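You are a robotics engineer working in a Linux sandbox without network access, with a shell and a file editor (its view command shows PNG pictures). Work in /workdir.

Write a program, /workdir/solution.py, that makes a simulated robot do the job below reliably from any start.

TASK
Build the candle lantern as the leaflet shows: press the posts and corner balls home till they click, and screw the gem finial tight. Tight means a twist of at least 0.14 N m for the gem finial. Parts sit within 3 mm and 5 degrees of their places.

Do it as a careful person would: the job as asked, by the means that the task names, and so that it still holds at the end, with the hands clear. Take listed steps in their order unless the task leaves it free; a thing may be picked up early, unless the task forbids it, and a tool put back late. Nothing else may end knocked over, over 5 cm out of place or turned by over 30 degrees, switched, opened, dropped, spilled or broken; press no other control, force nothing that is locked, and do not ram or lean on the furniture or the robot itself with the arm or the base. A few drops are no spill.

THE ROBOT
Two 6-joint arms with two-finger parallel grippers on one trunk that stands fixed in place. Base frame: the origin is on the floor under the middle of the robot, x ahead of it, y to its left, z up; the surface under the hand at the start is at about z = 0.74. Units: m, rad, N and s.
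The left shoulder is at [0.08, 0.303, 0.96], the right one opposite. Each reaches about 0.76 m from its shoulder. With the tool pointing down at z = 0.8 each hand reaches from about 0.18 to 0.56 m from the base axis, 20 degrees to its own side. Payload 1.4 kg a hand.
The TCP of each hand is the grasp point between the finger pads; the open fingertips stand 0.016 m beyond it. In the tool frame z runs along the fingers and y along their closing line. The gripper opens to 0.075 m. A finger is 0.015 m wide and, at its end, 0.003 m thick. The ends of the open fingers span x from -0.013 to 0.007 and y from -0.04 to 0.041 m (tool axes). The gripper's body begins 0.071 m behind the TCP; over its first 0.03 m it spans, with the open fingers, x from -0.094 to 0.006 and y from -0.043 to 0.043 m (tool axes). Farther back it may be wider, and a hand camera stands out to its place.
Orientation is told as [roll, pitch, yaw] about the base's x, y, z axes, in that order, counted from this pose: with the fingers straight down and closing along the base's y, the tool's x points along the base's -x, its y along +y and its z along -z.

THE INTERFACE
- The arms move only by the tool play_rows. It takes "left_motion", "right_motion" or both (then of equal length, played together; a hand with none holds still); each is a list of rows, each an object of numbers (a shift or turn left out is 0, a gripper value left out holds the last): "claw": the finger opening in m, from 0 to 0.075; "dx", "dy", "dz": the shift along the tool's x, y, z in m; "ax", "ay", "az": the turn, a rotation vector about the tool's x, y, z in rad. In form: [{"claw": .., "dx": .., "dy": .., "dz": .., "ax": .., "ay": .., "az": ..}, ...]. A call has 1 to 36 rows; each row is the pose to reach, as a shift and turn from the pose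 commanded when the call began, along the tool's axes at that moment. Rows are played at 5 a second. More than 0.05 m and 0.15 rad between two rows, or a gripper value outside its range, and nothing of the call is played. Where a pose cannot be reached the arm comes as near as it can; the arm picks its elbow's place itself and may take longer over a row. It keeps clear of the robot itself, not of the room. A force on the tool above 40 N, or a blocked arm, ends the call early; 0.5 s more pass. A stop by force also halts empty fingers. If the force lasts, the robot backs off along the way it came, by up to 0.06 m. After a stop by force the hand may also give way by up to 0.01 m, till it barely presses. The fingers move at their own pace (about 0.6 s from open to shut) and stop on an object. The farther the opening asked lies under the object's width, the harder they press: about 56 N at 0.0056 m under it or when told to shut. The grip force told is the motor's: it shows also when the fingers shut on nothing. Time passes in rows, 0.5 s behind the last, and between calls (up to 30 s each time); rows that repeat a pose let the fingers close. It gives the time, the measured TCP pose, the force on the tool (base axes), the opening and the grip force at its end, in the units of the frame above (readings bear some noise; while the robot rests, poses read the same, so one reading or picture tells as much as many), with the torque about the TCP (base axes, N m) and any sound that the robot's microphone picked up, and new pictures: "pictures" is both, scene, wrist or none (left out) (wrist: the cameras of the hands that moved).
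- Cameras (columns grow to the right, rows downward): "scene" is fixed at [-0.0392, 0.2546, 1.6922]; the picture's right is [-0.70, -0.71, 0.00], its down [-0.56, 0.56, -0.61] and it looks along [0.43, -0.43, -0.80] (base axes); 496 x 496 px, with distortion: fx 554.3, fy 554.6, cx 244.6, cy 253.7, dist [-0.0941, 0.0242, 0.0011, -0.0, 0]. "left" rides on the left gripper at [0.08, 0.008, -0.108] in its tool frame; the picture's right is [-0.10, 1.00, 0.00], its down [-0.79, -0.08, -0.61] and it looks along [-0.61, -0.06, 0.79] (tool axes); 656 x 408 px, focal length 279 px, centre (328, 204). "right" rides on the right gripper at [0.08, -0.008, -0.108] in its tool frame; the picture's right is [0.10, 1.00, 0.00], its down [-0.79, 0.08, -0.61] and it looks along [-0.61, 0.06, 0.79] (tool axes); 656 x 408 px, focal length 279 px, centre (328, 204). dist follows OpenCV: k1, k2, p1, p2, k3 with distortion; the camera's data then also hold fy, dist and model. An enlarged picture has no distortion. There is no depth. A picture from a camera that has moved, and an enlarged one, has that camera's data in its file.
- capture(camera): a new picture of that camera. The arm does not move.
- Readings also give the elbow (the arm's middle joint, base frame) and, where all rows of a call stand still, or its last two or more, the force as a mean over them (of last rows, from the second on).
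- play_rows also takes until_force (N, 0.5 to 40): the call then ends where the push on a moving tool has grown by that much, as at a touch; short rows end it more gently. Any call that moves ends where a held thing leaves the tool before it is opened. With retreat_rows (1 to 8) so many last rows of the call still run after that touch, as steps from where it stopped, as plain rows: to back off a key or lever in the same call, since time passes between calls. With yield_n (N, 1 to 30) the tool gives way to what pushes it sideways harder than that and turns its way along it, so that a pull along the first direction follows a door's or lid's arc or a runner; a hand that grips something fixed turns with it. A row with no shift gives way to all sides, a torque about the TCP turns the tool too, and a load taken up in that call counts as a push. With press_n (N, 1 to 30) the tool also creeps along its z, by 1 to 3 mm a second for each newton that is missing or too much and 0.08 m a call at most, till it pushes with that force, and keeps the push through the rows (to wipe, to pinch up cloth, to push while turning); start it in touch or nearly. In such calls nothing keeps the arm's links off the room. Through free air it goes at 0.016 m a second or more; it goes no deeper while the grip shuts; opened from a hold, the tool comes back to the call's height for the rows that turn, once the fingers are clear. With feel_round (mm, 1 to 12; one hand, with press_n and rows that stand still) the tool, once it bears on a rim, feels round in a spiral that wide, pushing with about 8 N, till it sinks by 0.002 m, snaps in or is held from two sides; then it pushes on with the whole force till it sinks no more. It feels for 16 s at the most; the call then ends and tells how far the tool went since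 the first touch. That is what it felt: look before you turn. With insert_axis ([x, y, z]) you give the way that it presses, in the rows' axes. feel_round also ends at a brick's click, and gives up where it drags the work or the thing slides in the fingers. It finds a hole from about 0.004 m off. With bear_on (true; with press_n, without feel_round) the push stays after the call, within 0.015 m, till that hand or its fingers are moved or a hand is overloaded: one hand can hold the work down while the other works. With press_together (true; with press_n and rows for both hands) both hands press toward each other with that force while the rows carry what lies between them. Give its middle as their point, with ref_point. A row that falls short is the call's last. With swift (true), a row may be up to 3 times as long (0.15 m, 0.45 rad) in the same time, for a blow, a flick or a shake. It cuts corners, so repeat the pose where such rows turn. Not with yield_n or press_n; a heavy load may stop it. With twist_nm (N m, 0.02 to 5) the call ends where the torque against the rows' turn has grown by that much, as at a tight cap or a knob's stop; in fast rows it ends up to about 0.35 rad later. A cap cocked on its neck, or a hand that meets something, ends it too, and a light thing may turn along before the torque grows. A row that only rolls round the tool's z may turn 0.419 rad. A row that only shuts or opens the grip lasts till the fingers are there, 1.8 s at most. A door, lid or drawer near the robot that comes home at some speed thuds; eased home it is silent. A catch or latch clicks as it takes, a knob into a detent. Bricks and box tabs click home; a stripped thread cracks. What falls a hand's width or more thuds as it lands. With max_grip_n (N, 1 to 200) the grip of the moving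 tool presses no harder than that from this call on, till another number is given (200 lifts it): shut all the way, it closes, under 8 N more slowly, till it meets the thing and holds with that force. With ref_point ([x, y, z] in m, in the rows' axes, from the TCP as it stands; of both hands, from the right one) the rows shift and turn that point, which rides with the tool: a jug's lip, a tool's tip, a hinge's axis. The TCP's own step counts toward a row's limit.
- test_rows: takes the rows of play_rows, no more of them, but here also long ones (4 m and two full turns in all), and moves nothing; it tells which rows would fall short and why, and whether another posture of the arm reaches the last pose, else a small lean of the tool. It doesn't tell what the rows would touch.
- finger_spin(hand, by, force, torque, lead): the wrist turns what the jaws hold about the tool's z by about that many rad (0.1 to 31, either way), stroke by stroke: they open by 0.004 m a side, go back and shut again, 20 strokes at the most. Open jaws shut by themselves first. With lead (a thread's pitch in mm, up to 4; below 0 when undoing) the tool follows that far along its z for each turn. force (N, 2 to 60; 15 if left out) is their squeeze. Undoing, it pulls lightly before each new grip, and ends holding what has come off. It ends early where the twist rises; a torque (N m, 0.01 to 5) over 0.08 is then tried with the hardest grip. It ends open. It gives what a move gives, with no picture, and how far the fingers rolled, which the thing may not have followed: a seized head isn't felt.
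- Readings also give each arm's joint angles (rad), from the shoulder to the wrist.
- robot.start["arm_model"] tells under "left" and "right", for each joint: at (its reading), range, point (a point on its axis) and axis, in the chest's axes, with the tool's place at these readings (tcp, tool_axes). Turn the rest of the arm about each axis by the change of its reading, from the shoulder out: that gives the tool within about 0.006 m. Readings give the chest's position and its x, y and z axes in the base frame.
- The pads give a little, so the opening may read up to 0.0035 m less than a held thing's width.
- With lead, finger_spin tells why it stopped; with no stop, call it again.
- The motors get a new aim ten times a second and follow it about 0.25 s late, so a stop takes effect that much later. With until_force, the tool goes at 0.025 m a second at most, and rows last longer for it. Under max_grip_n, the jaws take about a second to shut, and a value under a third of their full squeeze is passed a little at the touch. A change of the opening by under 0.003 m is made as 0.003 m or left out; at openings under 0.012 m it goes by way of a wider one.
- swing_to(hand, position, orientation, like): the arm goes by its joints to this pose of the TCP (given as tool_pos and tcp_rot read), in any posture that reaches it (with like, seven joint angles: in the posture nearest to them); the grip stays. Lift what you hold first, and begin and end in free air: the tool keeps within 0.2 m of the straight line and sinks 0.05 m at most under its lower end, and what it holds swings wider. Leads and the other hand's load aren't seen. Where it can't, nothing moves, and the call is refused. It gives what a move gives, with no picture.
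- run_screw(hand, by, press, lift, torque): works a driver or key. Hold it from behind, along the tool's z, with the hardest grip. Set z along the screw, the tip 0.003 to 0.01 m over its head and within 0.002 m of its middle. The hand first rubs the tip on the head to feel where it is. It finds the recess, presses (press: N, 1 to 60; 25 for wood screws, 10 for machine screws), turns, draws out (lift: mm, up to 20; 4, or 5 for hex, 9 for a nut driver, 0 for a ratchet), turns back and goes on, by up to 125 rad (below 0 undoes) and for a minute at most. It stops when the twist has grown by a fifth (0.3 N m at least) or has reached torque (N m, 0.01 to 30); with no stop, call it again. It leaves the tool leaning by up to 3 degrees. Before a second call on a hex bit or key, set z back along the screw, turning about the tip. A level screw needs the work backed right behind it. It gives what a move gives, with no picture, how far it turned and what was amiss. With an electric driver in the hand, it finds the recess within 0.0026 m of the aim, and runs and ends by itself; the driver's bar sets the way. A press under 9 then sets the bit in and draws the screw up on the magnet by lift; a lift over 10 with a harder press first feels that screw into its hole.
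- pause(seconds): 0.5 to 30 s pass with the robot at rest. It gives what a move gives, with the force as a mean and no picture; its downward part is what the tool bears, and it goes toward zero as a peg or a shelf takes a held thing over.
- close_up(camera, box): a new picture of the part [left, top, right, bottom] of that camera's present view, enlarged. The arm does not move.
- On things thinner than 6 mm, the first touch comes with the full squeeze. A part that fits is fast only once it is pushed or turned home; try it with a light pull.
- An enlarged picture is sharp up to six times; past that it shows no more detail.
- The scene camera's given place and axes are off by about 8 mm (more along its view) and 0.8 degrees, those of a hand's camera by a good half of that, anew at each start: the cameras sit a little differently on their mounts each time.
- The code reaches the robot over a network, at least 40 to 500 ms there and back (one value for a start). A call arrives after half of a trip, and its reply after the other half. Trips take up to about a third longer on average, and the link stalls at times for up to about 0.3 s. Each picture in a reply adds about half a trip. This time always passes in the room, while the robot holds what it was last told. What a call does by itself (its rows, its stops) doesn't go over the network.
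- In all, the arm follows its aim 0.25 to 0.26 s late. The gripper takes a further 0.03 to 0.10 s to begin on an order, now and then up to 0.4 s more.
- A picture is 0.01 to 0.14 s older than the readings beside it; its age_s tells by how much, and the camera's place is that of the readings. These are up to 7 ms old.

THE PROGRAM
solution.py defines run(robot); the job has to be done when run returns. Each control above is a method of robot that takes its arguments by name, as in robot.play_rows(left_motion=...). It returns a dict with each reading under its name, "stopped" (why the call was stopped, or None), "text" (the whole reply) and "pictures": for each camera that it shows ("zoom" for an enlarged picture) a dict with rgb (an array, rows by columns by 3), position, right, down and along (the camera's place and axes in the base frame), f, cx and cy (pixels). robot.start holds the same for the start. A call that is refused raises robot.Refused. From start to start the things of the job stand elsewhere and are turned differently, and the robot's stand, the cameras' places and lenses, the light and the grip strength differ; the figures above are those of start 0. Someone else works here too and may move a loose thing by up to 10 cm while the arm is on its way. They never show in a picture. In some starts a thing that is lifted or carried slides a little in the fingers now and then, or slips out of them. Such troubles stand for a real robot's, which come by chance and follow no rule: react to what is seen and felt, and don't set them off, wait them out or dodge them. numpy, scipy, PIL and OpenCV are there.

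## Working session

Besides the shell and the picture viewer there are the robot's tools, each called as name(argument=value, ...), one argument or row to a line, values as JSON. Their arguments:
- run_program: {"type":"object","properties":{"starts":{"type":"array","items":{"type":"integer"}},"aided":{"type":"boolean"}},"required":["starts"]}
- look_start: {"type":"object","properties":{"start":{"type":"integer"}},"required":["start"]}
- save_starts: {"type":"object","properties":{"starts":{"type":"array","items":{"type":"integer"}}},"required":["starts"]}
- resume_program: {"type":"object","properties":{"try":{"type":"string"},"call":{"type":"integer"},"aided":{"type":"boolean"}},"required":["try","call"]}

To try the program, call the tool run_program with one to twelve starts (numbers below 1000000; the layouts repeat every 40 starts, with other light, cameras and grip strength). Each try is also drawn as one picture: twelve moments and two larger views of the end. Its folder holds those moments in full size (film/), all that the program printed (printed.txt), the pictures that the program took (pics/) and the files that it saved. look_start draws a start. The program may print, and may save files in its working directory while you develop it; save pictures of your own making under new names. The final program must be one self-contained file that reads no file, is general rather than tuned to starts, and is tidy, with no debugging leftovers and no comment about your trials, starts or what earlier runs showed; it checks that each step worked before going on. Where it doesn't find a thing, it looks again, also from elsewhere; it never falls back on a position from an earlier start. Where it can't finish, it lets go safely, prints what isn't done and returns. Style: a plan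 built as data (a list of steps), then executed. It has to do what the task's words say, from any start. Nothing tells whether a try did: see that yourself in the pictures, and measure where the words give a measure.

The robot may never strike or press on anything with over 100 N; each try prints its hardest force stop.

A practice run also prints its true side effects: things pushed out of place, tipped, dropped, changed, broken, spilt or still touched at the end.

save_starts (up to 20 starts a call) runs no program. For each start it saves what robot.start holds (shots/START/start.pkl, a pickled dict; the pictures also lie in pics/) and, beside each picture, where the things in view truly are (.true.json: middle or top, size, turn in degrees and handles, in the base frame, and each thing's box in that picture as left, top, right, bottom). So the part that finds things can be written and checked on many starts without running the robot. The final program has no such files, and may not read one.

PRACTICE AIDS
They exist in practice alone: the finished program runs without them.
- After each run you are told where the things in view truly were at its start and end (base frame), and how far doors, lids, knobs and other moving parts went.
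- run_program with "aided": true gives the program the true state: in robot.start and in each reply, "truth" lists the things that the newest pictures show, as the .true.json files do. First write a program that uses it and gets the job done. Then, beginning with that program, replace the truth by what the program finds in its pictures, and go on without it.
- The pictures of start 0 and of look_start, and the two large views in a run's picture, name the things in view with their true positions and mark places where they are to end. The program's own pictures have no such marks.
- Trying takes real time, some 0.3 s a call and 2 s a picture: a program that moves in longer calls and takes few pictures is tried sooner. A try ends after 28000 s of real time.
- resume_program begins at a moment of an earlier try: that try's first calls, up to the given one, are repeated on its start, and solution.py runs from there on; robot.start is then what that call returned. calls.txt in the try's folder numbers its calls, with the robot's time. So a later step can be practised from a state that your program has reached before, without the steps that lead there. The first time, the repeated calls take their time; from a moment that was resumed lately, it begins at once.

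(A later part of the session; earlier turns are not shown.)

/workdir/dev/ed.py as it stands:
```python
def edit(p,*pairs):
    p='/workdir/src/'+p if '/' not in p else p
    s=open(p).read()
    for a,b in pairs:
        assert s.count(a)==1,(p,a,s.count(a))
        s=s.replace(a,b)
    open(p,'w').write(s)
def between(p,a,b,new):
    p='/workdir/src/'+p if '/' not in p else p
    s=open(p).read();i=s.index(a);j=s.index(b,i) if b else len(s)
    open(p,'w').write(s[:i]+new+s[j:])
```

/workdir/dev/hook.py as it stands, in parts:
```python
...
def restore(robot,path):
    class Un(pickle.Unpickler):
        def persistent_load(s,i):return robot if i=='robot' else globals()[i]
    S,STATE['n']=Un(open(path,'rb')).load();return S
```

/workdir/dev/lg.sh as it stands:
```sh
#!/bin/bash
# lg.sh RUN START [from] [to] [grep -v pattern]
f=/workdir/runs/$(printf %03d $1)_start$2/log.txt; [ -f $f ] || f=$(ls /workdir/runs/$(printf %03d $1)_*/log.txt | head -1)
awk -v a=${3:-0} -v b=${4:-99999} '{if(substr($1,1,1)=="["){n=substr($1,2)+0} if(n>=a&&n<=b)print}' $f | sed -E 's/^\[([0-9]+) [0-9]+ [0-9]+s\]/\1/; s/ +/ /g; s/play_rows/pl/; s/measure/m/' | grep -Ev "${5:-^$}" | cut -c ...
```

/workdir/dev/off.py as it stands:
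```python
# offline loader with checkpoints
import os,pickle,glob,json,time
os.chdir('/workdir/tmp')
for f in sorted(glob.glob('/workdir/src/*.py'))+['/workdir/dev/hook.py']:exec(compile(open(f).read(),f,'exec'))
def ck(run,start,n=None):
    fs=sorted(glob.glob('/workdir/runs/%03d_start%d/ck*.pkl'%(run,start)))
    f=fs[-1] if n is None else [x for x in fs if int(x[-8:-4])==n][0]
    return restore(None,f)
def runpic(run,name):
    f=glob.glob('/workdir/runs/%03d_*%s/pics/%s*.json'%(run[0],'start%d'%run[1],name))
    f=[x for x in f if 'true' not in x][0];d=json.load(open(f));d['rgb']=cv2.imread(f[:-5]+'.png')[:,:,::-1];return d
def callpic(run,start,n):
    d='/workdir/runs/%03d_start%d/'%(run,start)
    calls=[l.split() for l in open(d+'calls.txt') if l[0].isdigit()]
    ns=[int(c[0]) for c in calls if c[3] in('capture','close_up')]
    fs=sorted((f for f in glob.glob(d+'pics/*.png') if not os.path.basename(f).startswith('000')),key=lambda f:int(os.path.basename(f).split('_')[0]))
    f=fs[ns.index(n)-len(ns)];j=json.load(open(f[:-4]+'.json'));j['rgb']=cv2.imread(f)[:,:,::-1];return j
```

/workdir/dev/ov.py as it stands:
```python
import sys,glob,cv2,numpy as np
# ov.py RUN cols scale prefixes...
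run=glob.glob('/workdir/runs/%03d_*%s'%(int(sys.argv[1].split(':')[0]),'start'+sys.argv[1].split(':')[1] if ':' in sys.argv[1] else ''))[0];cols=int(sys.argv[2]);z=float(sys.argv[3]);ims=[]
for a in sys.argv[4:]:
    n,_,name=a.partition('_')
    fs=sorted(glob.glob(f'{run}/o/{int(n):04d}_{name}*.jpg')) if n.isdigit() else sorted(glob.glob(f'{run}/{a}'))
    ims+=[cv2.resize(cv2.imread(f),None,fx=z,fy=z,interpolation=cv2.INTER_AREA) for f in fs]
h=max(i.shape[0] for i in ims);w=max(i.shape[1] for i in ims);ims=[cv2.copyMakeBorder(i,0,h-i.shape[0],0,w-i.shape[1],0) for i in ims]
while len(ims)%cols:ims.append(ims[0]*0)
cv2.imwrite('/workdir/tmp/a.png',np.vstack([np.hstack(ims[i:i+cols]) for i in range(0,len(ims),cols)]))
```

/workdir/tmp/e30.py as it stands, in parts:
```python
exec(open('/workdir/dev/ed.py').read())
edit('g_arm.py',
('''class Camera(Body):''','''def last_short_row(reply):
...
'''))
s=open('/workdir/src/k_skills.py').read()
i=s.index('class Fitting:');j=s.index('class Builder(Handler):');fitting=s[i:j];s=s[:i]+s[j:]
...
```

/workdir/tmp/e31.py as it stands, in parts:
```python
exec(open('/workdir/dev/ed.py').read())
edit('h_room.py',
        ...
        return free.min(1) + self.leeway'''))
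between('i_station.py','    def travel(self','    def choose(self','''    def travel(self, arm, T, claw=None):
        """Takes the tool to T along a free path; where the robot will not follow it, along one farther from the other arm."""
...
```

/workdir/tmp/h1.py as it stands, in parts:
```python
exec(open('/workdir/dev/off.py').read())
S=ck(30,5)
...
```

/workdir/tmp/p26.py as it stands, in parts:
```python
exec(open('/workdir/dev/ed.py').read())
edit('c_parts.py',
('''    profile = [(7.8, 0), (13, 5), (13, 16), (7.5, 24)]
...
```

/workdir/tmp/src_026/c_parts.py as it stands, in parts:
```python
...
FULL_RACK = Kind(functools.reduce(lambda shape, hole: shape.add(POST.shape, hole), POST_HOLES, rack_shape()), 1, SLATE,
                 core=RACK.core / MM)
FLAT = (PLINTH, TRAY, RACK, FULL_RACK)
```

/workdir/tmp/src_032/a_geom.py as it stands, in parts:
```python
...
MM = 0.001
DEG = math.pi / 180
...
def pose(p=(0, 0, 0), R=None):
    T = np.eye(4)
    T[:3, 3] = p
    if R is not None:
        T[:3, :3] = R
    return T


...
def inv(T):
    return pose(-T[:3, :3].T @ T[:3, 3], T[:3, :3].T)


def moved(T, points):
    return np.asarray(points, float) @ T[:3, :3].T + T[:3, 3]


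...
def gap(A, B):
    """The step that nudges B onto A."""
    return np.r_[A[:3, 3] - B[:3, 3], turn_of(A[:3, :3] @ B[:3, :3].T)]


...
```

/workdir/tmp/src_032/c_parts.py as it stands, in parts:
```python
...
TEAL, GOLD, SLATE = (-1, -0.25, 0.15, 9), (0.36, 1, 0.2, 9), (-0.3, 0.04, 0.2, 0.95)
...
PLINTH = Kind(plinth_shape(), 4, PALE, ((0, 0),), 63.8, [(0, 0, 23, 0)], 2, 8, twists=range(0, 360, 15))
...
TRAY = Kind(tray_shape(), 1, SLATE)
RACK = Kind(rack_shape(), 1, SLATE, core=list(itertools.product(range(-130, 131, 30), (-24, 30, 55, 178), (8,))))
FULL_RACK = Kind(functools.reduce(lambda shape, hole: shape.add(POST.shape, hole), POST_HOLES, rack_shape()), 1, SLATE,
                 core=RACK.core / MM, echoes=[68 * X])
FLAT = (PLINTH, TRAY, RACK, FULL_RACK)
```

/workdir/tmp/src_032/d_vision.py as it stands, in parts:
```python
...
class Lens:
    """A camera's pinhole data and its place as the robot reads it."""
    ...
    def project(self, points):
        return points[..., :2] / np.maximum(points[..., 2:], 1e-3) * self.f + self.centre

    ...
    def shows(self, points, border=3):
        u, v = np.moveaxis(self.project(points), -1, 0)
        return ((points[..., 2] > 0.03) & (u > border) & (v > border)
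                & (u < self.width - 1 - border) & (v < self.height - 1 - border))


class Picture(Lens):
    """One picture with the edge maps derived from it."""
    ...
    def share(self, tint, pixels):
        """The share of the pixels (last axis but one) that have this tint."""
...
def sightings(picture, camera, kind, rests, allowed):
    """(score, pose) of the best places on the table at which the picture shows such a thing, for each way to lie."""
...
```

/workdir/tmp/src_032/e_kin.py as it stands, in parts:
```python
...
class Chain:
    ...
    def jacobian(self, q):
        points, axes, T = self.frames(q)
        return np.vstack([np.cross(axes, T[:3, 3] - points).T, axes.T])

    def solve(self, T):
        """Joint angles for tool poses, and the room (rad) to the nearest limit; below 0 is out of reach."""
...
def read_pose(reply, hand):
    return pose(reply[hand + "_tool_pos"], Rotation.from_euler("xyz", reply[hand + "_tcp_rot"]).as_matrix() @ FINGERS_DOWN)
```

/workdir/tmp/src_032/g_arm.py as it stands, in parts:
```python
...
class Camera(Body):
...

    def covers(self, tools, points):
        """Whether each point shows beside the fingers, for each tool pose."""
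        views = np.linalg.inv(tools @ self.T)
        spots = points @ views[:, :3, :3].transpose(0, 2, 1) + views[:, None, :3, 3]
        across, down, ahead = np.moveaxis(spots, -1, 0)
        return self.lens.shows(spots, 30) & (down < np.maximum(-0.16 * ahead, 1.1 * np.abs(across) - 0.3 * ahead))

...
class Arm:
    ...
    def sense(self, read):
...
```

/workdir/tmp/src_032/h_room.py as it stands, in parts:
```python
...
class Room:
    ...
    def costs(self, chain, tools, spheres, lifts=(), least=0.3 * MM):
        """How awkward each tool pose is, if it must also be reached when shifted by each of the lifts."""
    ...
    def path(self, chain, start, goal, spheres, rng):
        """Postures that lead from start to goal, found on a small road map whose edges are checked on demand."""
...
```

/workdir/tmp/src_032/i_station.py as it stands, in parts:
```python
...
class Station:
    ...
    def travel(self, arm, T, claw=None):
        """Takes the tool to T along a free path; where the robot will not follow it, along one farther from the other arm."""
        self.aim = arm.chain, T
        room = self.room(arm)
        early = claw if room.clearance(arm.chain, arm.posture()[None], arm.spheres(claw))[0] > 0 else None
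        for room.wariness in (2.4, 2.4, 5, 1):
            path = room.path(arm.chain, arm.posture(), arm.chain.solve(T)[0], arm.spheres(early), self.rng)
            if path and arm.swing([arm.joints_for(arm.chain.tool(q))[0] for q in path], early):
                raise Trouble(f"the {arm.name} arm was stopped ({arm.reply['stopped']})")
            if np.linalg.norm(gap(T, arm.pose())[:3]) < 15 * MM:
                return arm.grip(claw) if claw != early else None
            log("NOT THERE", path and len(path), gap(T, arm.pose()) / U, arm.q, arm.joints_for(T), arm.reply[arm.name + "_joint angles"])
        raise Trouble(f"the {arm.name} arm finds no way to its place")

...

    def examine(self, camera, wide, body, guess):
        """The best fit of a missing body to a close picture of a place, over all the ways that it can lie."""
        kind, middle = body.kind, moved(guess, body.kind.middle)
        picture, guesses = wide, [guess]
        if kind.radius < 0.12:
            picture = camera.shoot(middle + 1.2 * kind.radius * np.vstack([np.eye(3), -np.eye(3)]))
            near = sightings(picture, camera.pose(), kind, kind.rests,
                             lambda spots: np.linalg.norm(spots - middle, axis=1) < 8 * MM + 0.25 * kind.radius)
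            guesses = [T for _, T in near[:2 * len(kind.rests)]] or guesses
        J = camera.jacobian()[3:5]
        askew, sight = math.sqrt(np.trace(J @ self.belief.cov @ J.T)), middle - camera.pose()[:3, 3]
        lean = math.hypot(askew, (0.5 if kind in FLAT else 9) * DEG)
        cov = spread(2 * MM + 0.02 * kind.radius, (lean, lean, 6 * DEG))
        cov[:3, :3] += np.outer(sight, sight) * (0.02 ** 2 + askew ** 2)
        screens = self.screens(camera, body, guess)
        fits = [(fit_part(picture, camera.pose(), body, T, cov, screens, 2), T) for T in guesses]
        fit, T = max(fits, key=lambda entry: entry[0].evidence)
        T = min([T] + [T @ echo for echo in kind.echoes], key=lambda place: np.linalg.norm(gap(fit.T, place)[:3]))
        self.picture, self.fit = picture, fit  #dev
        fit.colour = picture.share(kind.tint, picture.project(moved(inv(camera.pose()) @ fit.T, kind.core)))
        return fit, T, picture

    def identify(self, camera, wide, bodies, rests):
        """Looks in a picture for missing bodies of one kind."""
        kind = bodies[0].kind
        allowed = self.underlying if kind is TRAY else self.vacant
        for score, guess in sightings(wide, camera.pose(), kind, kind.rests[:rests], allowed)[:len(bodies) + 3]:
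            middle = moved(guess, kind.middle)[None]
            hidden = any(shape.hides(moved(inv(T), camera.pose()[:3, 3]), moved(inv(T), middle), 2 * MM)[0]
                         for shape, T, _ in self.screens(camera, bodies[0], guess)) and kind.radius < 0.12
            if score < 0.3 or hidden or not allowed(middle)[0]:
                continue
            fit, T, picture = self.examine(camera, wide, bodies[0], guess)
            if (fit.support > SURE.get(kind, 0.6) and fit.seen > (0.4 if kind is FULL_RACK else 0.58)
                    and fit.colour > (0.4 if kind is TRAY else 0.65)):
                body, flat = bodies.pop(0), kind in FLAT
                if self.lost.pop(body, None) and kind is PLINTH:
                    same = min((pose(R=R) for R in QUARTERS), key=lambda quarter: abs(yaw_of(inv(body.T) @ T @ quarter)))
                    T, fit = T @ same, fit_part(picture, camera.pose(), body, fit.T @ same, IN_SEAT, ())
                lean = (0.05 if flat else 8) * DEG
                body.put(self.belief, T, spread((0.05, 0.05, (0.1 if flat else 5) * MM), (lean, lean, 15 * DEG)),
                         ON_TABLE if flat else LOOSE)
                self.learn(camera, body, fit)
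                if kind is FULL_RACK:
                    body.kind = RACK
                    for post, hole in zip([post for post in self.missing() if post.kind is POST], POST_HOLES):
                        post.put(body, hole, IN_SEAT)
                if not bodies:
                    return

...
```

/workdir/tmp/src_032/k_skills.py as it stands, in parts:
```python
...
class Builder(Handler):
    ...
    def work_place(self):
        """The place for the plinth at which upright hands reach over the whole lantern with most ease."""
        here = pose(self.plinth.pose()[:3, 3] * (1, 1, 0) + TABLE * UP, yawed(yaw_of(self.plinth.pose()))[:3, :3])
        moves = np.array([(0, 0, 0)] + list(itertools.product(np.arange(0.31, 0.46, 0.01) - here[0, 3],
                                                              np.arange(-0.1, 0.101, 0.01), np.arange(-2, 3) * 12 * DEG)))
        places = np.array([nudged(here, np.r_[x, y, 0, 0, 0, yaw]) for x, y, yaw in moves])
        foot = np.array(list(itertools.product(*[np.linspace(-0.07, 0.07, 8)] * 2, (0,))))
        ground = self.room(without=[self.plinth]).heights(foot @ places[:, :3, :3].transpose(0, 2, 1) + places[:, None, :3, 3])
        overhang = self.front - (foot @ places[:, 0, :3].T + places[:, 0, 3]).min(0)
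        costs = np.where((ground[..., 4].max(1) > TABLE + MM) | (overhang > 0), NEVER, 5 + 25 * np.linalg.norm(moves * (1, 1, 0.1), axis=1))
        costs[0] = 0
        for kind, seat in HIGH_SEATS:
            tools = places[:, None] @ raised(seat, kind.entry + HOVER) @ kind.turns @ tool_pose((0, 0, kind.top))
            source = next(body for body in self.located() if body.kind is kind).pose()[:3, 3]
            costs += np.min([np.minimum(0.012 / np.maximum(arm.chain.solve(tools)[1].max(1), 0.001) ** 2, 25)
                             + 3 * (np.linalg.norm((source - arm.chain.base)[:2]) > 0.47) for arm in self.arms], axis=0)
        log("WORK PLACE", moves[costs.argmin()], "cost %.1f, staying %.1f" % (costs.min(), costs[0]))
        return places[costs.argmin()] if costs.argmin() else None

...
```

```bash
cd /workdir && cat > tmp/e32.py <<'E'
exec(open('/workdir/dev/ed.py').read())
edit('c_parts.py',
('''                 core=RACK.core / MM, echoes=[68 * X])
''','''                 core=RACK.core / MM)
MAT_END = np.array([list(itertools.product(xs, range(-15, 180, 16), (4,))) for xs in ((-125, -105), (-160, -180))]) * MM
'''))
edit('i_station.py',
('''    def examine(self, camera, wide, body, guess):
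''','''    def mat_ends(self, camera, picture, T):
        """Whether the mat's near end shows where it would for the rack at T; one place along, the rack looks much the same."""
        strips = [moved(T, strip) for strip in MAT_END]
        on, off = (picture.share(SLATE, picture.project(moved(inv(camera.pose()), strip))) for strip in strips)
        return on > off + 0.4 and min(camera.covers(camera.parent.pose()[None], strip).mean() for strip in strips) > 0.5

    def examine(self, camera, wide, body, guess):
'''),
('''        J = camera.jacobian()[3:5]
''','''        if kind is FULL_RACK:
            along = [guess @ pose(places * RACK_PITCH * MM * X) for places in (-1, 0, 1)]
            guesses = [T for T in along if self.mat_ends(camera, wide, T)] or guesses
        J = camera.jacobian()[3:5]
'''),
('''                    and fit.colour > (0.4 if kind is TRAY else 0.65)):
''','''                    and fit.colour > (0.4 if kind is TRAY else 0.65) and (kind is not FULL_RACK or self.mat_ends(camera, wide, fit.T))):
'''),
('''                if self.lost.pop(body, None) and kind is PLINTH:
''','''                self.lost.pop(body, None)
                if kind is PLINTH:
'''))
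edit('k_skills.py',
('''        costs[0] = 0
''','''        costs[0] = 0
        costs += 12 * (places[:, 0, 0] < math.cos(38 * DEG))
'''))
E
python tmp/e32.py; grep -n "RACK_PLACES =" src/*.py; sed -i 's/^RACK_PLACES = .*/RACK_PITCH = 68\nRACK_PLACES = (np.arange(4) - 1.5) * RACK_PITCH/' src/c_parts.py; grep -n "RACK_PITCH =" -B3 -A3 src/c_parts.py
cat > tmp/h2.py <<'E'
import sys,re
exec(open('/workdir/dev/off.py').read())
SAVE=False
for run,start in eval(sys.argv[1]):
    d='/workdir/runs/%03d_start%d/'%(run,start)
    fs=sorted(glob.glob(d+'ck*.pkl'));S1=restore(None,fs[-1]);true=S1.rack.T[:3,3].copy()
    if start==25:true[0]+=.068
    out=[]
    caps=[int(l.split()[0]) for l in open(d+'calls.txt') if l[0].isdigit() and l.split()[3]=='capture' and int(l.split()[0])<int(fs[1][-8:-4])][:9]
    for n in caps:
        S=restore(None,fs[0]);p=callpic(run,start,n);rp=Lens(p).read_pose
        name=[f for f in [None]]
        arm=max(S.arms,key=lambda a:a.chain.solve(rp@inv(a.camera.mount))[1]>0 and -abs(Lens(p).f-a.camera.lens.f)-np.linalg.norm(rp[:3,3]-a.chain.base)*1e-3)
        files=sorted((f for f in glob.glob(d+'pics/*.png') if not os.path.basename(f).startswith('000')),key=lambda f:int(os.path.basename(f).split('_')[0]))
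        ns=[int(l.split()[0]) for l in open(d+'calls.txt') if l[0].isdigit() and l.split()[3] in('capture','close_up')]
        f=files[ns.index(n)-len(ns)];arm=S.arms['left' in os.path.basename(f)]
        pic=Picture(p,arm.camera.level);arm.sense(pic.read_pose@inv(arm.camera.mount));arm.opening=.014
        S.identify(arm.camera,pic,[S.rack],None)
        out.append('%d%s:%s'%(n,arm.name[0],'%.0f'%((S.rack.T[0,3]-true[0])/MM) if S.rack.parent else '-'))
    print(run,start,' '.join(out),flush=True)
E
(python tmp/h2.py "[(32,s) for s in range(20,30)]" > tmp/o1.txt 2>&1 &); python tmp/h2.py "[(30,s) for s in (5,11,13,17,18,0,7,12,15,19)]"; sleep 20; cat tmp/o1.txt
```

```text
src/c_parts.py:11:RACK_PLACES = (-102, -34, 34, 102)
8-MAT = 8 * MM
9-CORNERS = np.array([(1, 1), (-1, 1), (-1, -1), (1, -1)])
10-QUARTERS = [turn(UP * k * math.pi / 2) for k in range(4)]
11:RACK_PITCH = 68
12-RACK_PLACES = (np.arange(4) - 1.5) * RACK_PITCH
13-X, Y, Z = np.eye(3)
14-
30 5 8l:- 25r:- 32l:- 36r:-
30 11 8l:-1 23l:- 29r:- 38r:-
30 13 7l:- 12r:- 16l:- 29r:- 40l:- 44r:-
30 17 8l:- 23r:7 33l:- 37r:- 42l:- 45l:- 49r:-
30 18 8l:- 14r:- 21l:- 37r:- 48r:- 54l:-9 58r:- 62l:- 66r:7
30 0 8l:- 21l:- 33r:- 44r:5 48r:- 53l:- 56l:- 60r:-
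30 7 8l:23 23l:- 29r:- 36r:-
30 12 8r:5 17r:10 23r:-
30 15 8l:- 25r:- 31l:- 35r:- 41l:- 46r:- 52l:- 56r:- 61l:-
30 19 8l:- 25r:13 34l:- 39r:- 43r:-
32 20 8l:8 25r:- 34l:- 38l:- 43r:- 48l:- 53r:- 57l:- 61r:-
32 21 8l:- 24r:- 36l:- 45r:- 53l:- 58r:- 64l:- 68r:- 71r:-
32 22 8l:- 13r:-3 27l:- 34l:- 42r:- 47r:- 51r:- 55r:- 60l:-
32 23 8l:- 25r:- 34l:- 43l:- 54l:- 61l:- 69r:- 76r:- 83l:-
32 24 8l:- 13r:- 22l:- 33l:6 39l:- 49l:- 58r:- 66r:- 70r:-
32 25 8l:- 13r:- 18l:- 31l:7 45r:- 59l:7 65r:- 69r:- 73r:-
32 26 8r:- 24l:- 33r:- 42l:- 48r:- 52r:- 56r:- 61l:- 65l:-
32 27 8l:- 22l:- 35l:- 42r:- 48l:- 52r:- 56r:- 60r:- 64r:-
```

```bash
cd /workdir && for r in "20 756 767" "20 846 855" "20 896 905" "22 836 847" "24 660 668" "22 1158 1168"; do W=125 dev/lg.sh 32 $r; echo; done
```

```text
756 m r post 3 True sup 0.79 seen 0.20 surp 0 moved [ 0.1 0. -0.1 -0. -0. -0. ] z4.5
757 m r post 4 None sup 0.00 seen 0.00 surp -1 moved [-0. 0. 0. -0. -0. 0.] z3.6
757 IN [ 0.17 0.77 0.6 0.04 -0.17 0.03]
758 pl r 2 [0. 0. 0. 0. 0. 0.] F[0. 0. 1.] T[-0.03 0.05 0.05] w34.3 
759 pl r 5 [ 0.73 0.63 -40. -0.25 -0.02 -0.17] F[-0. -1. -1.] T[-0.02 -0.05 -0.01] w34.3 
760 m r plinth True sup 0.87 seen 0.16 surp 1 moved [-0.6 -0.8 -0.3 -0. 0.1 -0.1] z2.2
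761 m r frame True sup 0.87 seen 0.81 surp 1 moved [-0.3 1. 0.7 0.3 -0. 0.2] z1.8
761 SEATED [True] [-0.21 0.91 0.54 0.27 0.02 0.15]
761 CHECKPOINT far left ball
762 FETCH ball 4 right cost 1.2 tilt 4 [-0.52 1.93 11.5 ] slant 0
763 pl r 14 [-325.82 -113.27 101.15 0.08 -4.96 3.23] F[-1. 1. 1.] T[ 0.01 0.04 -0.02] w34.3 
764 m r ball 4 False sup 0.23 seen 0.74 surp -1 moved [-0. 0. 0. 0. -0. -0.] z4.5
765 m r right True sup 0.84 seen 1.00 surp 0 moved [ 0. -0. -0. 0. 0. 0.] z2.6
766 pl r 1 [-1.25 -5.85 4.7 0.71 -0.07 0.17] F[ 5. -3. -0.] T[ 0.01 0.04 -0.06] w34.3 
766 TROUBLE far left ball : the ball 4 is not where it should be

846 pl r 2 [0. 0. 0. 0. 0. 0.] F[1. 1. 2.] T[0. 0.05 0.05] w30.4 
847 pl r 5 [ 2.25 -2.4 -35.21 0.19 0.27 -0.07] F[-1. 0. -3.] T[ 0.06 -0.04 0.01] w30.4 
848 m r frame True sup 0.84 seen 0.47 surp 0 moved [-0.3 0.1 0.1 0. -0. 0.5] z2.2
849 m r ball 1 True sup 0.74 seen 0.93 surp 0 moved [ 0. 0.3 -0. -0. 0. -0. ] z4.5
849 SEATED [True] [ 0.03 0.21 0.07 -0. 0. -0. ]
849 CHECKPOINT near left ball
850 FETCH ball 2 right cost 2.8 tilt 3 [ 0. 2. 11.5] slant 0
851 pl r 30 [121.87 79.34 137.17 -15.56 2.26 187.95] F[-0. 0. 1.] T[-0.01 0. 0. ] w36.4 
852 m r ball 2 False sup 0.12 seen 0.49 surp -1 moved [-0. -0. 0. 0. 0. -0.] z4.5
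853 m r right True sup 0.81 seen 1.00 surp 0 moved [ 0. 0. 0. -0. 0. 0.] z2.6
854 pl r 1 [ 2.28 -2.05 3.78 0.65 0.6 0.69] F[-2. 3. 1.] T[ 0. -0.01 0.04] w36.4 
854 TROUBLE near left ball : the ball 2 is not where it should be

896 pl r 2 [0. 0. 0. 0. 0. 0.] F[-1. -0. 0.] T[ 0.06 -0.04 -0.04] w30.4 
897 pl r 5 [ -1.03 0.68 -36.21 -0.25 -0.11 0.23] F[ 5. 2. -2.] T[ 0.03 -0.04 -0.03] w30.4 
898 m r frame True sup 0.88 seen 0.67 surp 0 moved [ 0.3 -0. -0. -0. -0.1 0.1] z1.6
899 m r ball 2 True sup 0.69 seen 0.93 surp 2 moved [ 0.4 -0.6 -0.1 0. 0. -0.1] z4.5
899 SEATED [True] [ 0.18 -0.31 0.07 0. 0. 0. ]
899 CHECKPOINT near right ball
900 FETCH ball 3 right cost 1.6 tilt 6 [-0.52 1.93 11.5 ] slant 0
901 pl r 14 [ -61.25 -301.06 121.04 0.49 6.17 43.04] F[-1. 3. 2.] T[ 0.07 0.02 -0.07] w36.4 
902 m r ball 3 False sup 0.14 seen 0.93 surp -1 moved [ 0. 0. 0. 0. -0. 0.] z4.5
903 m r right True sup 0.81 seen 1.00 surp 0 moved [ 0. -0. -0. -0. 0. -0.] z2.6
904 pl r 1 [ 1.02 -1.06 5.06 0.67 0.7 -0.24] F[-4. 4. 2.] T[-0.04 -0.05 -0.06] w36.4 
904 TROUBLE near right ball : the ball 3 is not where it should be

836 m r post 3 None sup 0.00 seen 0.00 surp -1 moved [ 0. -0. -0. -0. -0. -0.] z3.5
837 m r post 4 True sup 0.66 seen 0.26 surp 0 moved [-0. 0. 0.1 0. 0. -0. ] z4.1
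837 IN [ 0.65 -0.87 0.69 0.15 -0.1 -0.08]
838 pl r 2 [0. 0. 0. 0. 0. 0.] F[0. 1. 2.] T[-0.01 0.01 0.01] w34.3 
839 pl r 5 [ 2.83 0.32 -39.3 0.42 -0.14 -0.07] F[-2. 0. -0.] T[ 0.04 0. -0.01] w34.3 
840 m r plinth True sup 0.81 seen 0.19 surp 1 moved [ 0.2 -1.3 -0.4 -0.1 0.1 -0. ] z2.2
841 m r frame True sup 0.91 seen 0.84 surp 1 moved [ 0.5 -0.7 0.9 0.2 -0.1 -0.1] z1.7
841 SEATED [True] [ 0.52 -0.63 0.66 0.14 -0.12 -0.1 ]
841 CHECKPOINT far left ball
842 FETCH ball 2 right cost 2.0 tilt 5 [-1.73 1. 11.5 ] slant 0
843 pl r 21 [ 246.17 -176.09 102.78 -7.91 1.65 117.22] F[ 1. -0. 1.] T[-0.05 0. 0.06] w34.3 
844 m r ball 2 False sup 0.04 seen 0.93 surp -1 moved [-0. 0. 0. -0. -0. -0.] z4.5
845 m r right True sup 0.79 seen 1.00 surp 0 moved [ 0. -0. -0. -0. 0. 0.] z2.6
846 pl r 1 [2.3 1.16 9.86 0.52 0.99 0.22] F[ 2. -0. 2.] T[-0.01 0.05 0.01] w34.3 
846 TROUBLE far left ball : the ball 2 is not where it should be

660 m l pane 2 True sup 0.72 seen 0.29 surp 1 moved [-0.2 -0.4 -0.1 1. 0.4 -0.1] z2.5
660 SEATED [None, True] [-0.02 -0.05 -0.05 1.03 0.43 0. ]
660 CHECKPOINT front lattice pane
661 pl r 14 [ 103.12 -160.07 -265.63 30.78 44.08 68.76] F[-4. 6. -3.] T[-0.01 -0.05 0.02] w10.1 
662 FETCH pane 3 left cost 8.9 tilt 48 [ 5.8 -0. 88.53] slant -5
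663 pl l 16 [-206.4 260.07 9.23 36.44 13.56 73.51] F[-7. 0. -0.] T[ 0.05 -0.02 0.03] w16.7 
664 m l rack True sup 0.80 seen 0.56 surp 5 moved [ 2.8 2.5 -1.7 0.3 -0.1 0.4] z1.5
665 m l pane 3 False sup 0.37 seen 0.59 surp -1 moved [-0. 0. 0. -0. -0. 0.] z2.3
666 m l left True sup 0.81 seen 1.00 surp 0 moved [-0. -0.2 -0. -0. 0. 0. ] z2.5
667 pl l 1 [ 1.2 2.1 -4.28 -0.65 -0.14 0.17] F[ 2. -1. 1.] T[0.08 0.06 0.01] w16.7 
667 TROUBLE front lattice pane : the pane 3 is not where it should be

1158 m r finial True sup 0.80 seen 0.93 surp 3 moved [-0.3 -0.7 0.1 0.4 0. 0.2] z4.5
1158 SEATED [True] [-0.22 -0.47 0.17 0.36 0.02 0.19]
1160 pl r 34 [ -8.82 2.33 -0.24 -24.24 -12.08 -223.56] F[-4. -4. -4.] T[ 0.01 -0.01 0.01] w41.0 
1160 SHORT right hand out of reach, approached as far as the arm can: row 1 (row 1: joint 4 at its end (1 is at the shoulder)
1161 m r finial True sup 0.83 seen 0.94 surp 0 moved [ 0.1 -0.1 0.1 -0. 0.1 -0. ] z4.5
1162 m r right True sup 0.82 seen 1.00 surp 0 moved [ 0. -0. -0. 0. 0. 0.] z2.6
1163 pl r 24 [ -4.53 4.18 23.8 14.64 7.08 134.09] F[-5. -3. -3.] T[-0.01 -0.11 0.05] w41.0 
1163 SHORT right hand out of reach, approached as far as the arm can: row 3 (row 3: joint 4, 6 at its end (1 is at the should
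1164 m r finial True sup 0.80 seen 0.94 surp 2 moved [ 0.7 -0.9 -0.3 -0. 0.1 -0.2] z4.5
1165 m r right True sup 0.83 seen 1.00 surp 0 moved [ 0. -0. -0. -0. 0. 0.] z2.6
1166 pl r 22 [ 2.4 6.34 45.27 13.23 6.26 121.93] F[1. 0. 0.] T[-0.02 -0.01 0.01] w41.0 
1166 SHORT right hand out of reach, approached as far as the arm can: row 1 (row 1: joint 4, 6 at its end (1 is at the should
1167 pl r 22 [ -5.97 4.39 8.91 13.12 6.27 121.81] F[-4. -4. -2.] T[0.04 0.02 0.07] w41.0 
1167 SHORT right hand out of reach, approached as far as the arm can: row 1 (row 1: joint 4, 6 at its end (1 is at the should
1167 TROUBLE gem finial screwed tight : the fingers do not get round the finial
```

```bash
cd /workdir && W=200 dev/lg.sh 32 22 1150 1173 ' m '; grep -c SHORT runs/032*/log.txt | tr '\n' ' '; W=125 dev/lg.sh 32 20 1 100 | grep -E "examine ball" | awk '$6>0.4'; W=125 dev/lg.sh 32 20 767 790 | grep -E "ball"|head; python dev/ov.py 32:20 3 0.6 764 852 902; cp tmp/a.png tmp/b.png;  python dev/ov.py 32:24 3 0.6 665 664; python -c "
import cv2,numpy as np
cv2.imwrite('tmp/a.png',np.vstack([cv2.imread('tmp/b.png'),cv2.imread('tmp/a.png')]))"
```

```text
1150 pl r 2 [0. 0. 0. 0. 0. 0.] F[1. 0. 1.] T[ 0.03 -0.02 0. ] w26.9 
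1151 pl r 31 [ -4.24 1.46 10.53 44.15 4.92 205.23] {'twist_nm': 0.17} F[-2. -1. 3.] T[ 0.03 -0.17 0.07] w26.9 
1152 pl r 1 [-0.69 0.34 -7.14 -1.19 0.21 -0.45] F[-3. -2. 0.] T[ 0.08 -0.08 0. ] w26.9 
1154 TURNED False -209.41803277901437 [ 0.2 -0.49 5.25 0.28 -0.47 157.59] roof -1.0 False
1155 pl r 2 [0. 0. 0. 0. 0. 0.] F[1. 0. 1.] T[ 0.02 0. -0.02] w34.7 
1156 pl r 5 [ -4.66 -1.6 -38. -0.18 -0.08 0.11] F[-2. -2. -2.] T[ 0.02 -0.02 0.03] w34.7 
1158 SEATED [True] [-0.22 -0.47 0.17 0.36 0.02 0.19]
1160 pl r 34 [ -8.82 2.33 -0.24 -24.24 -12.08 -223.56] F[-4. -4. -4.] T[ 0.01 -0.01 0.01] w41.0 
1163 pl r 24 [ -4.53 4.18 23.8 14.64 7.08 134.09] F[-5. -3. -3.] T[-0.01 -0.11 0.05] w41.0 
1166 pl r 22 [ 2.4 6.34 45.27 13.23 6.26 121.93] F[1. 0. 0.] T[-0.02 -0.01 0.01] w41.0 
1167 pl r 22 [ -5.97 4.39 8.91 13.12 6.27 121.81] F[-4. -4. -2.] T[0.04 0.02 0.07] w41.0 
1167 TROUBLE gem finial screwed tight : the fingers do not get round the finial
1169 pl r 35 [ -5.72 4.52 8.85 -25.27 -11.81 -235.85] F[-1. -2. -1.] T[-0.03 -0.02 -0.03] w41.0 
1172 pl r 3 [-1.94 -3.98 15.28 -0.24 0.38 -1.23] F[ 1. -1. 2.] T[ 0.03 0.07 -0.03] w41.0 
runs/032_start20/log.txt:0 runs/032_start21/log.txt:0 runs/032_start22/log.txt:5 runs/032_start23/log.txt:0 runs/032_start24/log.txt:0 runs/032_start25/log.txt:0 runs/032_start26/log.txt:0 runs/032_start27/log.txt:3 runs/032_start28/log.txt:0 runs/032_start29/log.txt:0 19 examine ball 1 sup 0.72 seen 0.84 col 1.00 [ 0.39 -0.51 0.75] tilt 15/0
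20 examine ball 2 sup 0.77 seen 0.91 col 1.00 [ 0.32 -0.43 0.75] tilt 5/0
30 examine ball 3 sup 0.83 seen 0.91 col 1.00 [ 0.28 -0.44 0.75] tilt 8/0
49 examine ball 4 sup 0.59 seen 0.63 col 1.00 [ 0.35 -0.58 0.77] tilt 6/0
770 m r ball 4 True sup 0.87 seen 0.93 surp 17 moved [ 2.8 -20.9 -7.8 2.1 2.9 -5. ] z4.5
771 FETCH ball 4 right cost 1.7 tilt 2 [-1.41 -1.41 11.5 ] slant 0
773 m r ball 4 True sup 0.90 seen 0.93 surp 1 moved [-0.3 -1.3 0. -0.1 -0. -0.2] z4.5
777 m r ball 4 True sup 0.88 seen 0.93 surp 2 moved [-0.8 -1.1 0.1 -0.1 0. -0.1] z4.5
782 m r ball 4 True sup 0.72 seen 0.66 surp 2 moved [-1.1 -1. 0.5 0.4 -0.5 0.1] z4.5
783 m r ball 4 True sup 0.74 seen 0.65 surp 0 moved [-0.1 -0.1 0.1 0. -0.1 0. ] z4.5
786 m r ball 4 True sup 0.77 seen 0.66 surp 0 moved [ 0. -0.2 -0. 0.1 0.1 0. ] z4.5
788 m l ball 4 True sup 0.69 seen 0.69 surp 5 moved [-1.7 -2.9 -0.8 2. 0.5 2.3] z4.5
789 m r ball 4 True sup 0.79 seen 0.65 surp 0 moved [-0. 0.1 0. 0. 0.1 -0. ] z4.5
```

View /workdir/tmp/a.png

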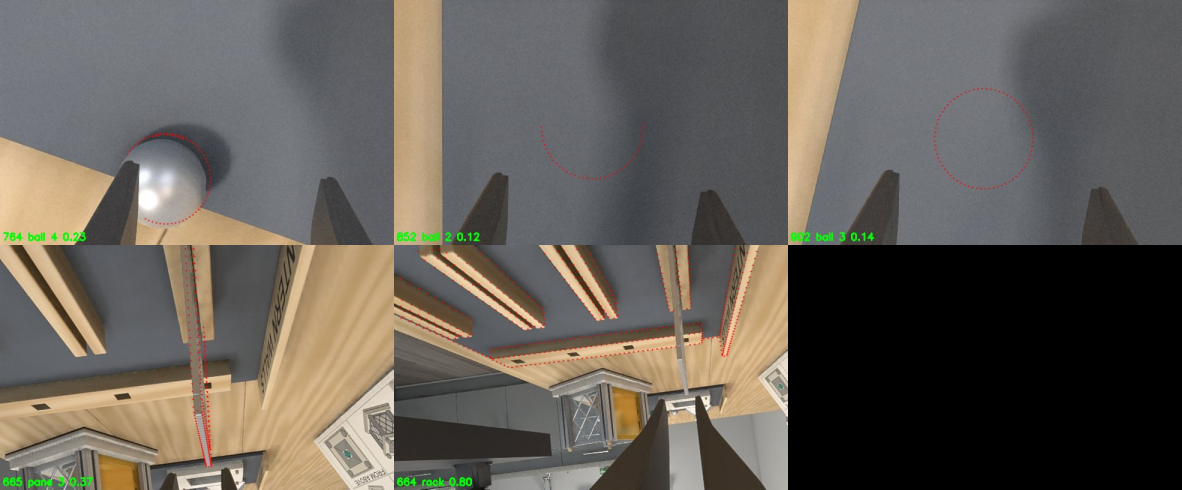

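```bash
cd /workdir && cat > tmp/h3.py <<'E'
import sys,re
exec(open('/workdir/dev/off.py').read())
SAVE=False;ims=[]
for run,start,n in [(30,5,8),(30,13,16),(30,15,8),(32,21,8),(32,23,8),(32,26,24),(32,27,8),(32,25,18),(30,18,21)]:
    d='/workdir/runs/%03d_start%d/'%(run,start)
    fs=sorted(glob.glob(d+'ck*.pkl'));S=restore(None,fs[0]);p=callpic(run,start,n);arm=S.arms[1]
    pic=Picture(p,arm.camera.level);arm.sense(pic.read_pose@inv(arm.camera.mount));arm.opening=.014;camera=arm.camera
    im=np.ascontiguousarray(p['rgb'][:,:,::-1]);o=[]
    for score,guess in sightings(pic,camera.pose(),FULL_RACK,FULL_RACK.rests,S.vacant)[:1]:
        fit,T,_=S.examine(camera,pic,S.rack,guess)
        for k in(-1,0,1):
            TT=fit.T@pose(k*.068*X);strips=[moved(TT,s) for s in MAT_END]
            o.append('%.2f/%.2f c%.1f/%.1f'%(*[pic.share(SLATE,pic.project(moved(inv(camera.pose()),s))) for s in strips],*[camera.covers(arm.pose()[None],s).mean() for s in strips]))
            if k==0:
                for s,c in zip(strips,((0,0,255),(255,0,0))):
                    for u in pic.project(moved(inv(camera.pose()),s)):cv2.circle(im,tuple(np.int32(u)),2,c,-1)
        print(start,'%.2f sup %.2f seen %.2f col %.2f'%(score,fit.support,fit.seen,fit.colour),o)
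    ims.append(cv2.resize(im,None,fx=.66,fy=.66,interpolation=cv2.INTER_AREA))
cv2.imwrite('/workdir/tmp/a.png',np.vstack([np.hstack(ims[i:i+3]) for i in(0,3,6)]))
E
python tmp/h3.py
```

```text
5 0.58 sup 0.55 seen 0.67 col 0.91 ['0.38/0.54 c0.8/0.7', '0.31/0.04 c0.9/0.8', '0.46/0.50 c1.0/1.0']
13 0.63 sup 0.64 seen 0.76 col 0.81 ['0.46/0.54 c0.1/0.1', '0.65/0.38 c0.3/0.1', '0.62/0.42 c1.0/0.3']
15 0.48 sup 0.60 seen 0.63 col 0.87 ['0.00/0.46 c0.9/0.8', '0.31/0.00 c1.0/0.9', '0.46/0.35 c1.0/1.0']
21 0.54 sup 0.36 seen 0.76 col 0.83 ['0.12/1.00 c0.7/0.5', '0.62/0.46 c0.8/0.7', '0.35/0.42 c0.9/0.8']
23 0.51 sup 0.60 seen 0.66 col 0.83 ['0.27/0.15 c1.0/1.0', '0.35/0.00 c1.0/1.0', '0.50/0.35 c1.0/1.0']
26 0.54 sup 0.61 seen 0.71 col 0.84 ['0.00/0.00 c0.0/0.0', '0.67/0.00 c0.5/0.0', '0.62/0.62 c1.0/0.6']
27 0.37 sup 0.23 seen 0.64 col 0.67 ['0.12/0.00 c1.0/1.0', '0.00/0.04 c1.0/1.0', '0.19/0.00 c1.0/1.0']
25 0.47 sup 0.51 seen 0.62 col 0.78 ['0.00/0.00 c0.0/0.0', '0.00/0.00 c0.0/0.0', '0.68/0.00 c0.7/0.0']
18 0.52 sup 0.55 seen 0.62 col 0.86 ['0.00/0.00 c0.0/0.0', '0.57/0.00 c0.3/0.1', '0.70/0.56 c0.7/0.4']
```

View /workdir/tmp/a.png

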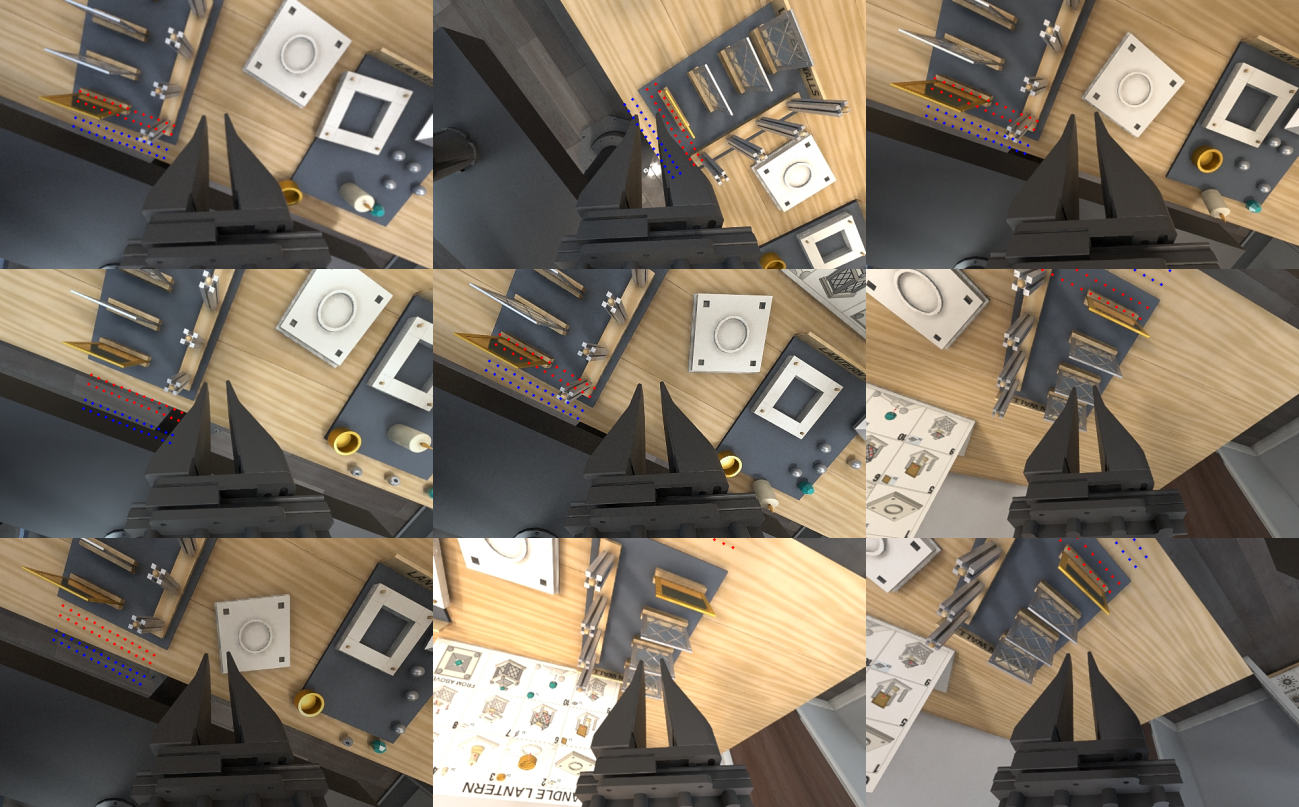

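```bash
cd /workdir && cat > tmp/e33.py <<'E'
exec(open('/workdir/dev/ed.py').read())
edit('c_parts.py',
('''MAT_END = np.array([list(itertools.product(xs, range(-15, 180, 16), (4,))) for xs in ((-125, -105), (-160, -180))]) * MM
''','''# Stretches along the open lanes of the rack's mat: inside its near end, past its far end, inside that, and before the near end.
MAT_ENDS = np.array([list(itertools.product(x + np.arange(-18, 19, 9), (-23, 28, 40, 52, 64, 178), (4,)))
                     for x in (-108, 185, 115, -176)]) * MM
'''))
between('i_station.py','    def mat_ends(','    def examine(','''    def ends_match(self, camera, picture, T):
        """How much better the ends of the mat suit the rack at T than one place along, where it looks much the same."""
        points = moved(T, MAT_ENDS.reshape(-1, 3))
        slate = picture.share(SLATE, picture.project(moved(inv(camera.pose()), points))[:, None])
        votes = ((slate - 0.35) * camera.covers(camera.parent.pose()[None], points, 2)[0]).reshape(4, -1).mean(1)
        return min(votes[0] - votes[1], votes[2] - votes[3])

''')
edit('i_station.py',
('''            along = [guess @ pose(places * RACK_PITCH * MM * X) for places in (-1, 0, 1)]
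            guesses = [T for T in along if self.mat_ends(camera, wide, T)] or guesses
''','''            guesses = [max((guess @ pose(places * RACK_PITCH * MM * X) for places in (0, -1, 1)),
                           key=lambda T: self.ends_match(camera, wide, T))]
'''),
('''(kind is not FULL_RACK or self.mat_ends(camera, wide, fit.T))''','''(kind is not FULL_RACK or self.ends_match(camera, wide, fit.T) > 0.1)'''),
('''            if np.linalg.norm(gap(T, arm.pose())[:3]) < 15 * MM:
''','''            if np.linalg.norm(gap(T, arm.pose()) * (1, 1, 1, 0.05, 0.05, 0.05)) < 16 * MM:
'''))
edit('g_arm.py',('def covers(self, tools, points):','def covers(self, tools, points, border=30):'),('self.lens.shows(spots, 30)','self.lens.shows(spots, border)'))
E
python tmp/e33.py; python - <<'E'
s=open('/workdir/tmp/h2.py').read()
s=s.replace("        S.identify(arm.camera,pic,[S.rack],None)\n","""        ms=[]
        f0=S.examine
        def ex(*a):
            r=f0(*a)
            if r[0].support>.44 and r[0].seen>.38:ms.append('(%.2f %.0f)'%(S.ends_match(arm.camera,pic,r[0].T),(r[0].T[0,3]-true[0])/MM))
            return r
        S.examine=ex
        S.identify(arm.camera,pic,[S.rack],None)
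""").replace("if S.rack.parent else '-'))","if S.rack.parent else '-')+''.join(ms))")
open('/workdir/tmp/h2.py','w').write(s)
E
(python tmp/h2.py "[(32,s) for s in range(20,30)]" > tmp/o1.txt 2>&1 &); python tmp/h2.py "[(30,s) for s in (5,11,13,17,18,0,7,12,15,19)]"; sleep 45; cat tmp/o1.txt
```

```text
30 5 8l:-3(0.34 -13) 25r:16(0.43 -13) 32l:-(0.00 -8)(-0.23 -76) 36r:-
30 11 8l:-(0.01 -4) 23l:- 29r:- 38r:-(0.45 -24)
30 13 7l:- 12r:-(0.23 -17) 16l:5(0.28 -19) 29r:- 40l:-(0.31 -25) 44r:-
30 17 8l:-(-0.02 -61) 23r:7(0.29 14) 33l:- 37r:-(0.24 12) 42l:4(0.46 20) 45l:- 49r:-
30 18 8l:- 14r:-(0.53 -15) 21l:-9(0.46 -21) 37r:- 48r:- 54l:-9(0.35 -21) 58r:- 62l:-7(0.23 -21) 66r:7(0.34 0)
30 0 8l:-(0.06 -3) 21l:- 33r:- 44r:5(0.35 -18) 48r:- 53l:- 56l:-5(0.35 -16) 60r:-
30 7 8l:23(0.28 6) 23l:- 29r:- 36r:-
30 12 8r:5(0.46 -15) 17r:10(0.32 -10) 23r:-
30 15 8l:1(0.36 -1) 25r:-9(0.44 -23) 31l:- 35r:- 41l:4(0.28 -19) 46r:- 52l:- 56r:-(-0.08 43)(0.02 -161) 61l:4(0.12 -10)
30 19 8l:17(0.29 -8) 25r:-(-0.13 -45) 34l:- 39r:12(0.35 22) 43r:-(0.34 35)
32 20 8l:8(0.29 0) 25r:-6(0.22 -14) 34l:-(-0.57 -93) 38l:7(0.46 -35) 43r:-5(0.86 -16) 48l:15(0.28 -34) 53r:-5(0.24 -16) 57l:7(0.51 -26) 61r:-8(0.17 -14)
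32 21 8l:- 24r:10(0.15 11) 36l:3(0.41 -8) 45r:- 53l:4(0.33 -2) 58r:-8(0.25 -33) 64l:- 68r:- 71r:5(0.13 -12)
32 22 8l:- 13r:-3(0.24 -34) 27l:-4(0.24 -16) 34l:-4(0.61 -14) 42r:-1(0.25 -35) 47r:- 51r:8(0.26 -23) 55r:- 60l:-4(0.23 -11)
32 23 8l:16(0.38 5) 25r:- 34l:-20(0.15 -25) 43l:-12(0.59 -10) 54l:10(0.30 1) 61l:-14(0.22 -24) 69r:- 76r:- 83l:-26(0.25 -34)
32 24 8l:- 13r:-13(0.69 -16) 22l:-3(0.51 -23) 33l:6(0.50 -8) 39l:- 49l:- 58r:-18(0.22 -22) 66r:-14(0.31 -9) 70r:-
32 25 8l:- 13r:- 18l:10(0.15 4) 31l:7(0.56 2) 45r:- 59l:7(0.40 4) 65r:-(0.31 -16) 69r:-(0.10 -13) 73r:-
32 26 8r:7(0.30 14) 24l:11(0.38 6) 33r:2(0.44 6) 42l:6(0.74 -0) 48r:- 52r:-(0.35 11) 56r:9(0.21 19) 61l:- 65l:-
32 27 8l:0(0.25 -9) 22l:3(0.61 -12) 35l:1(0.58 -13) 42r:- 48l:-1(0.32 -13) 52r:- 56r:6(0.19 -15) 60r:-(-0.20 57) 64r:-
32 28 8r:- 23r:5(0.30 -6) 28r:- 32r:6(0.28 -8) 36r:6(0.30 -5) 41l:-1(0.46 -6) 45l:- 49l:-
32 29 8l:-7(0.34 -9) 27r:-(0.10 -7) 36l:19(0.29 16) 47l:15(0.47 3) 52l:- 58r:- 63r:- 67r:- 71r:-
```

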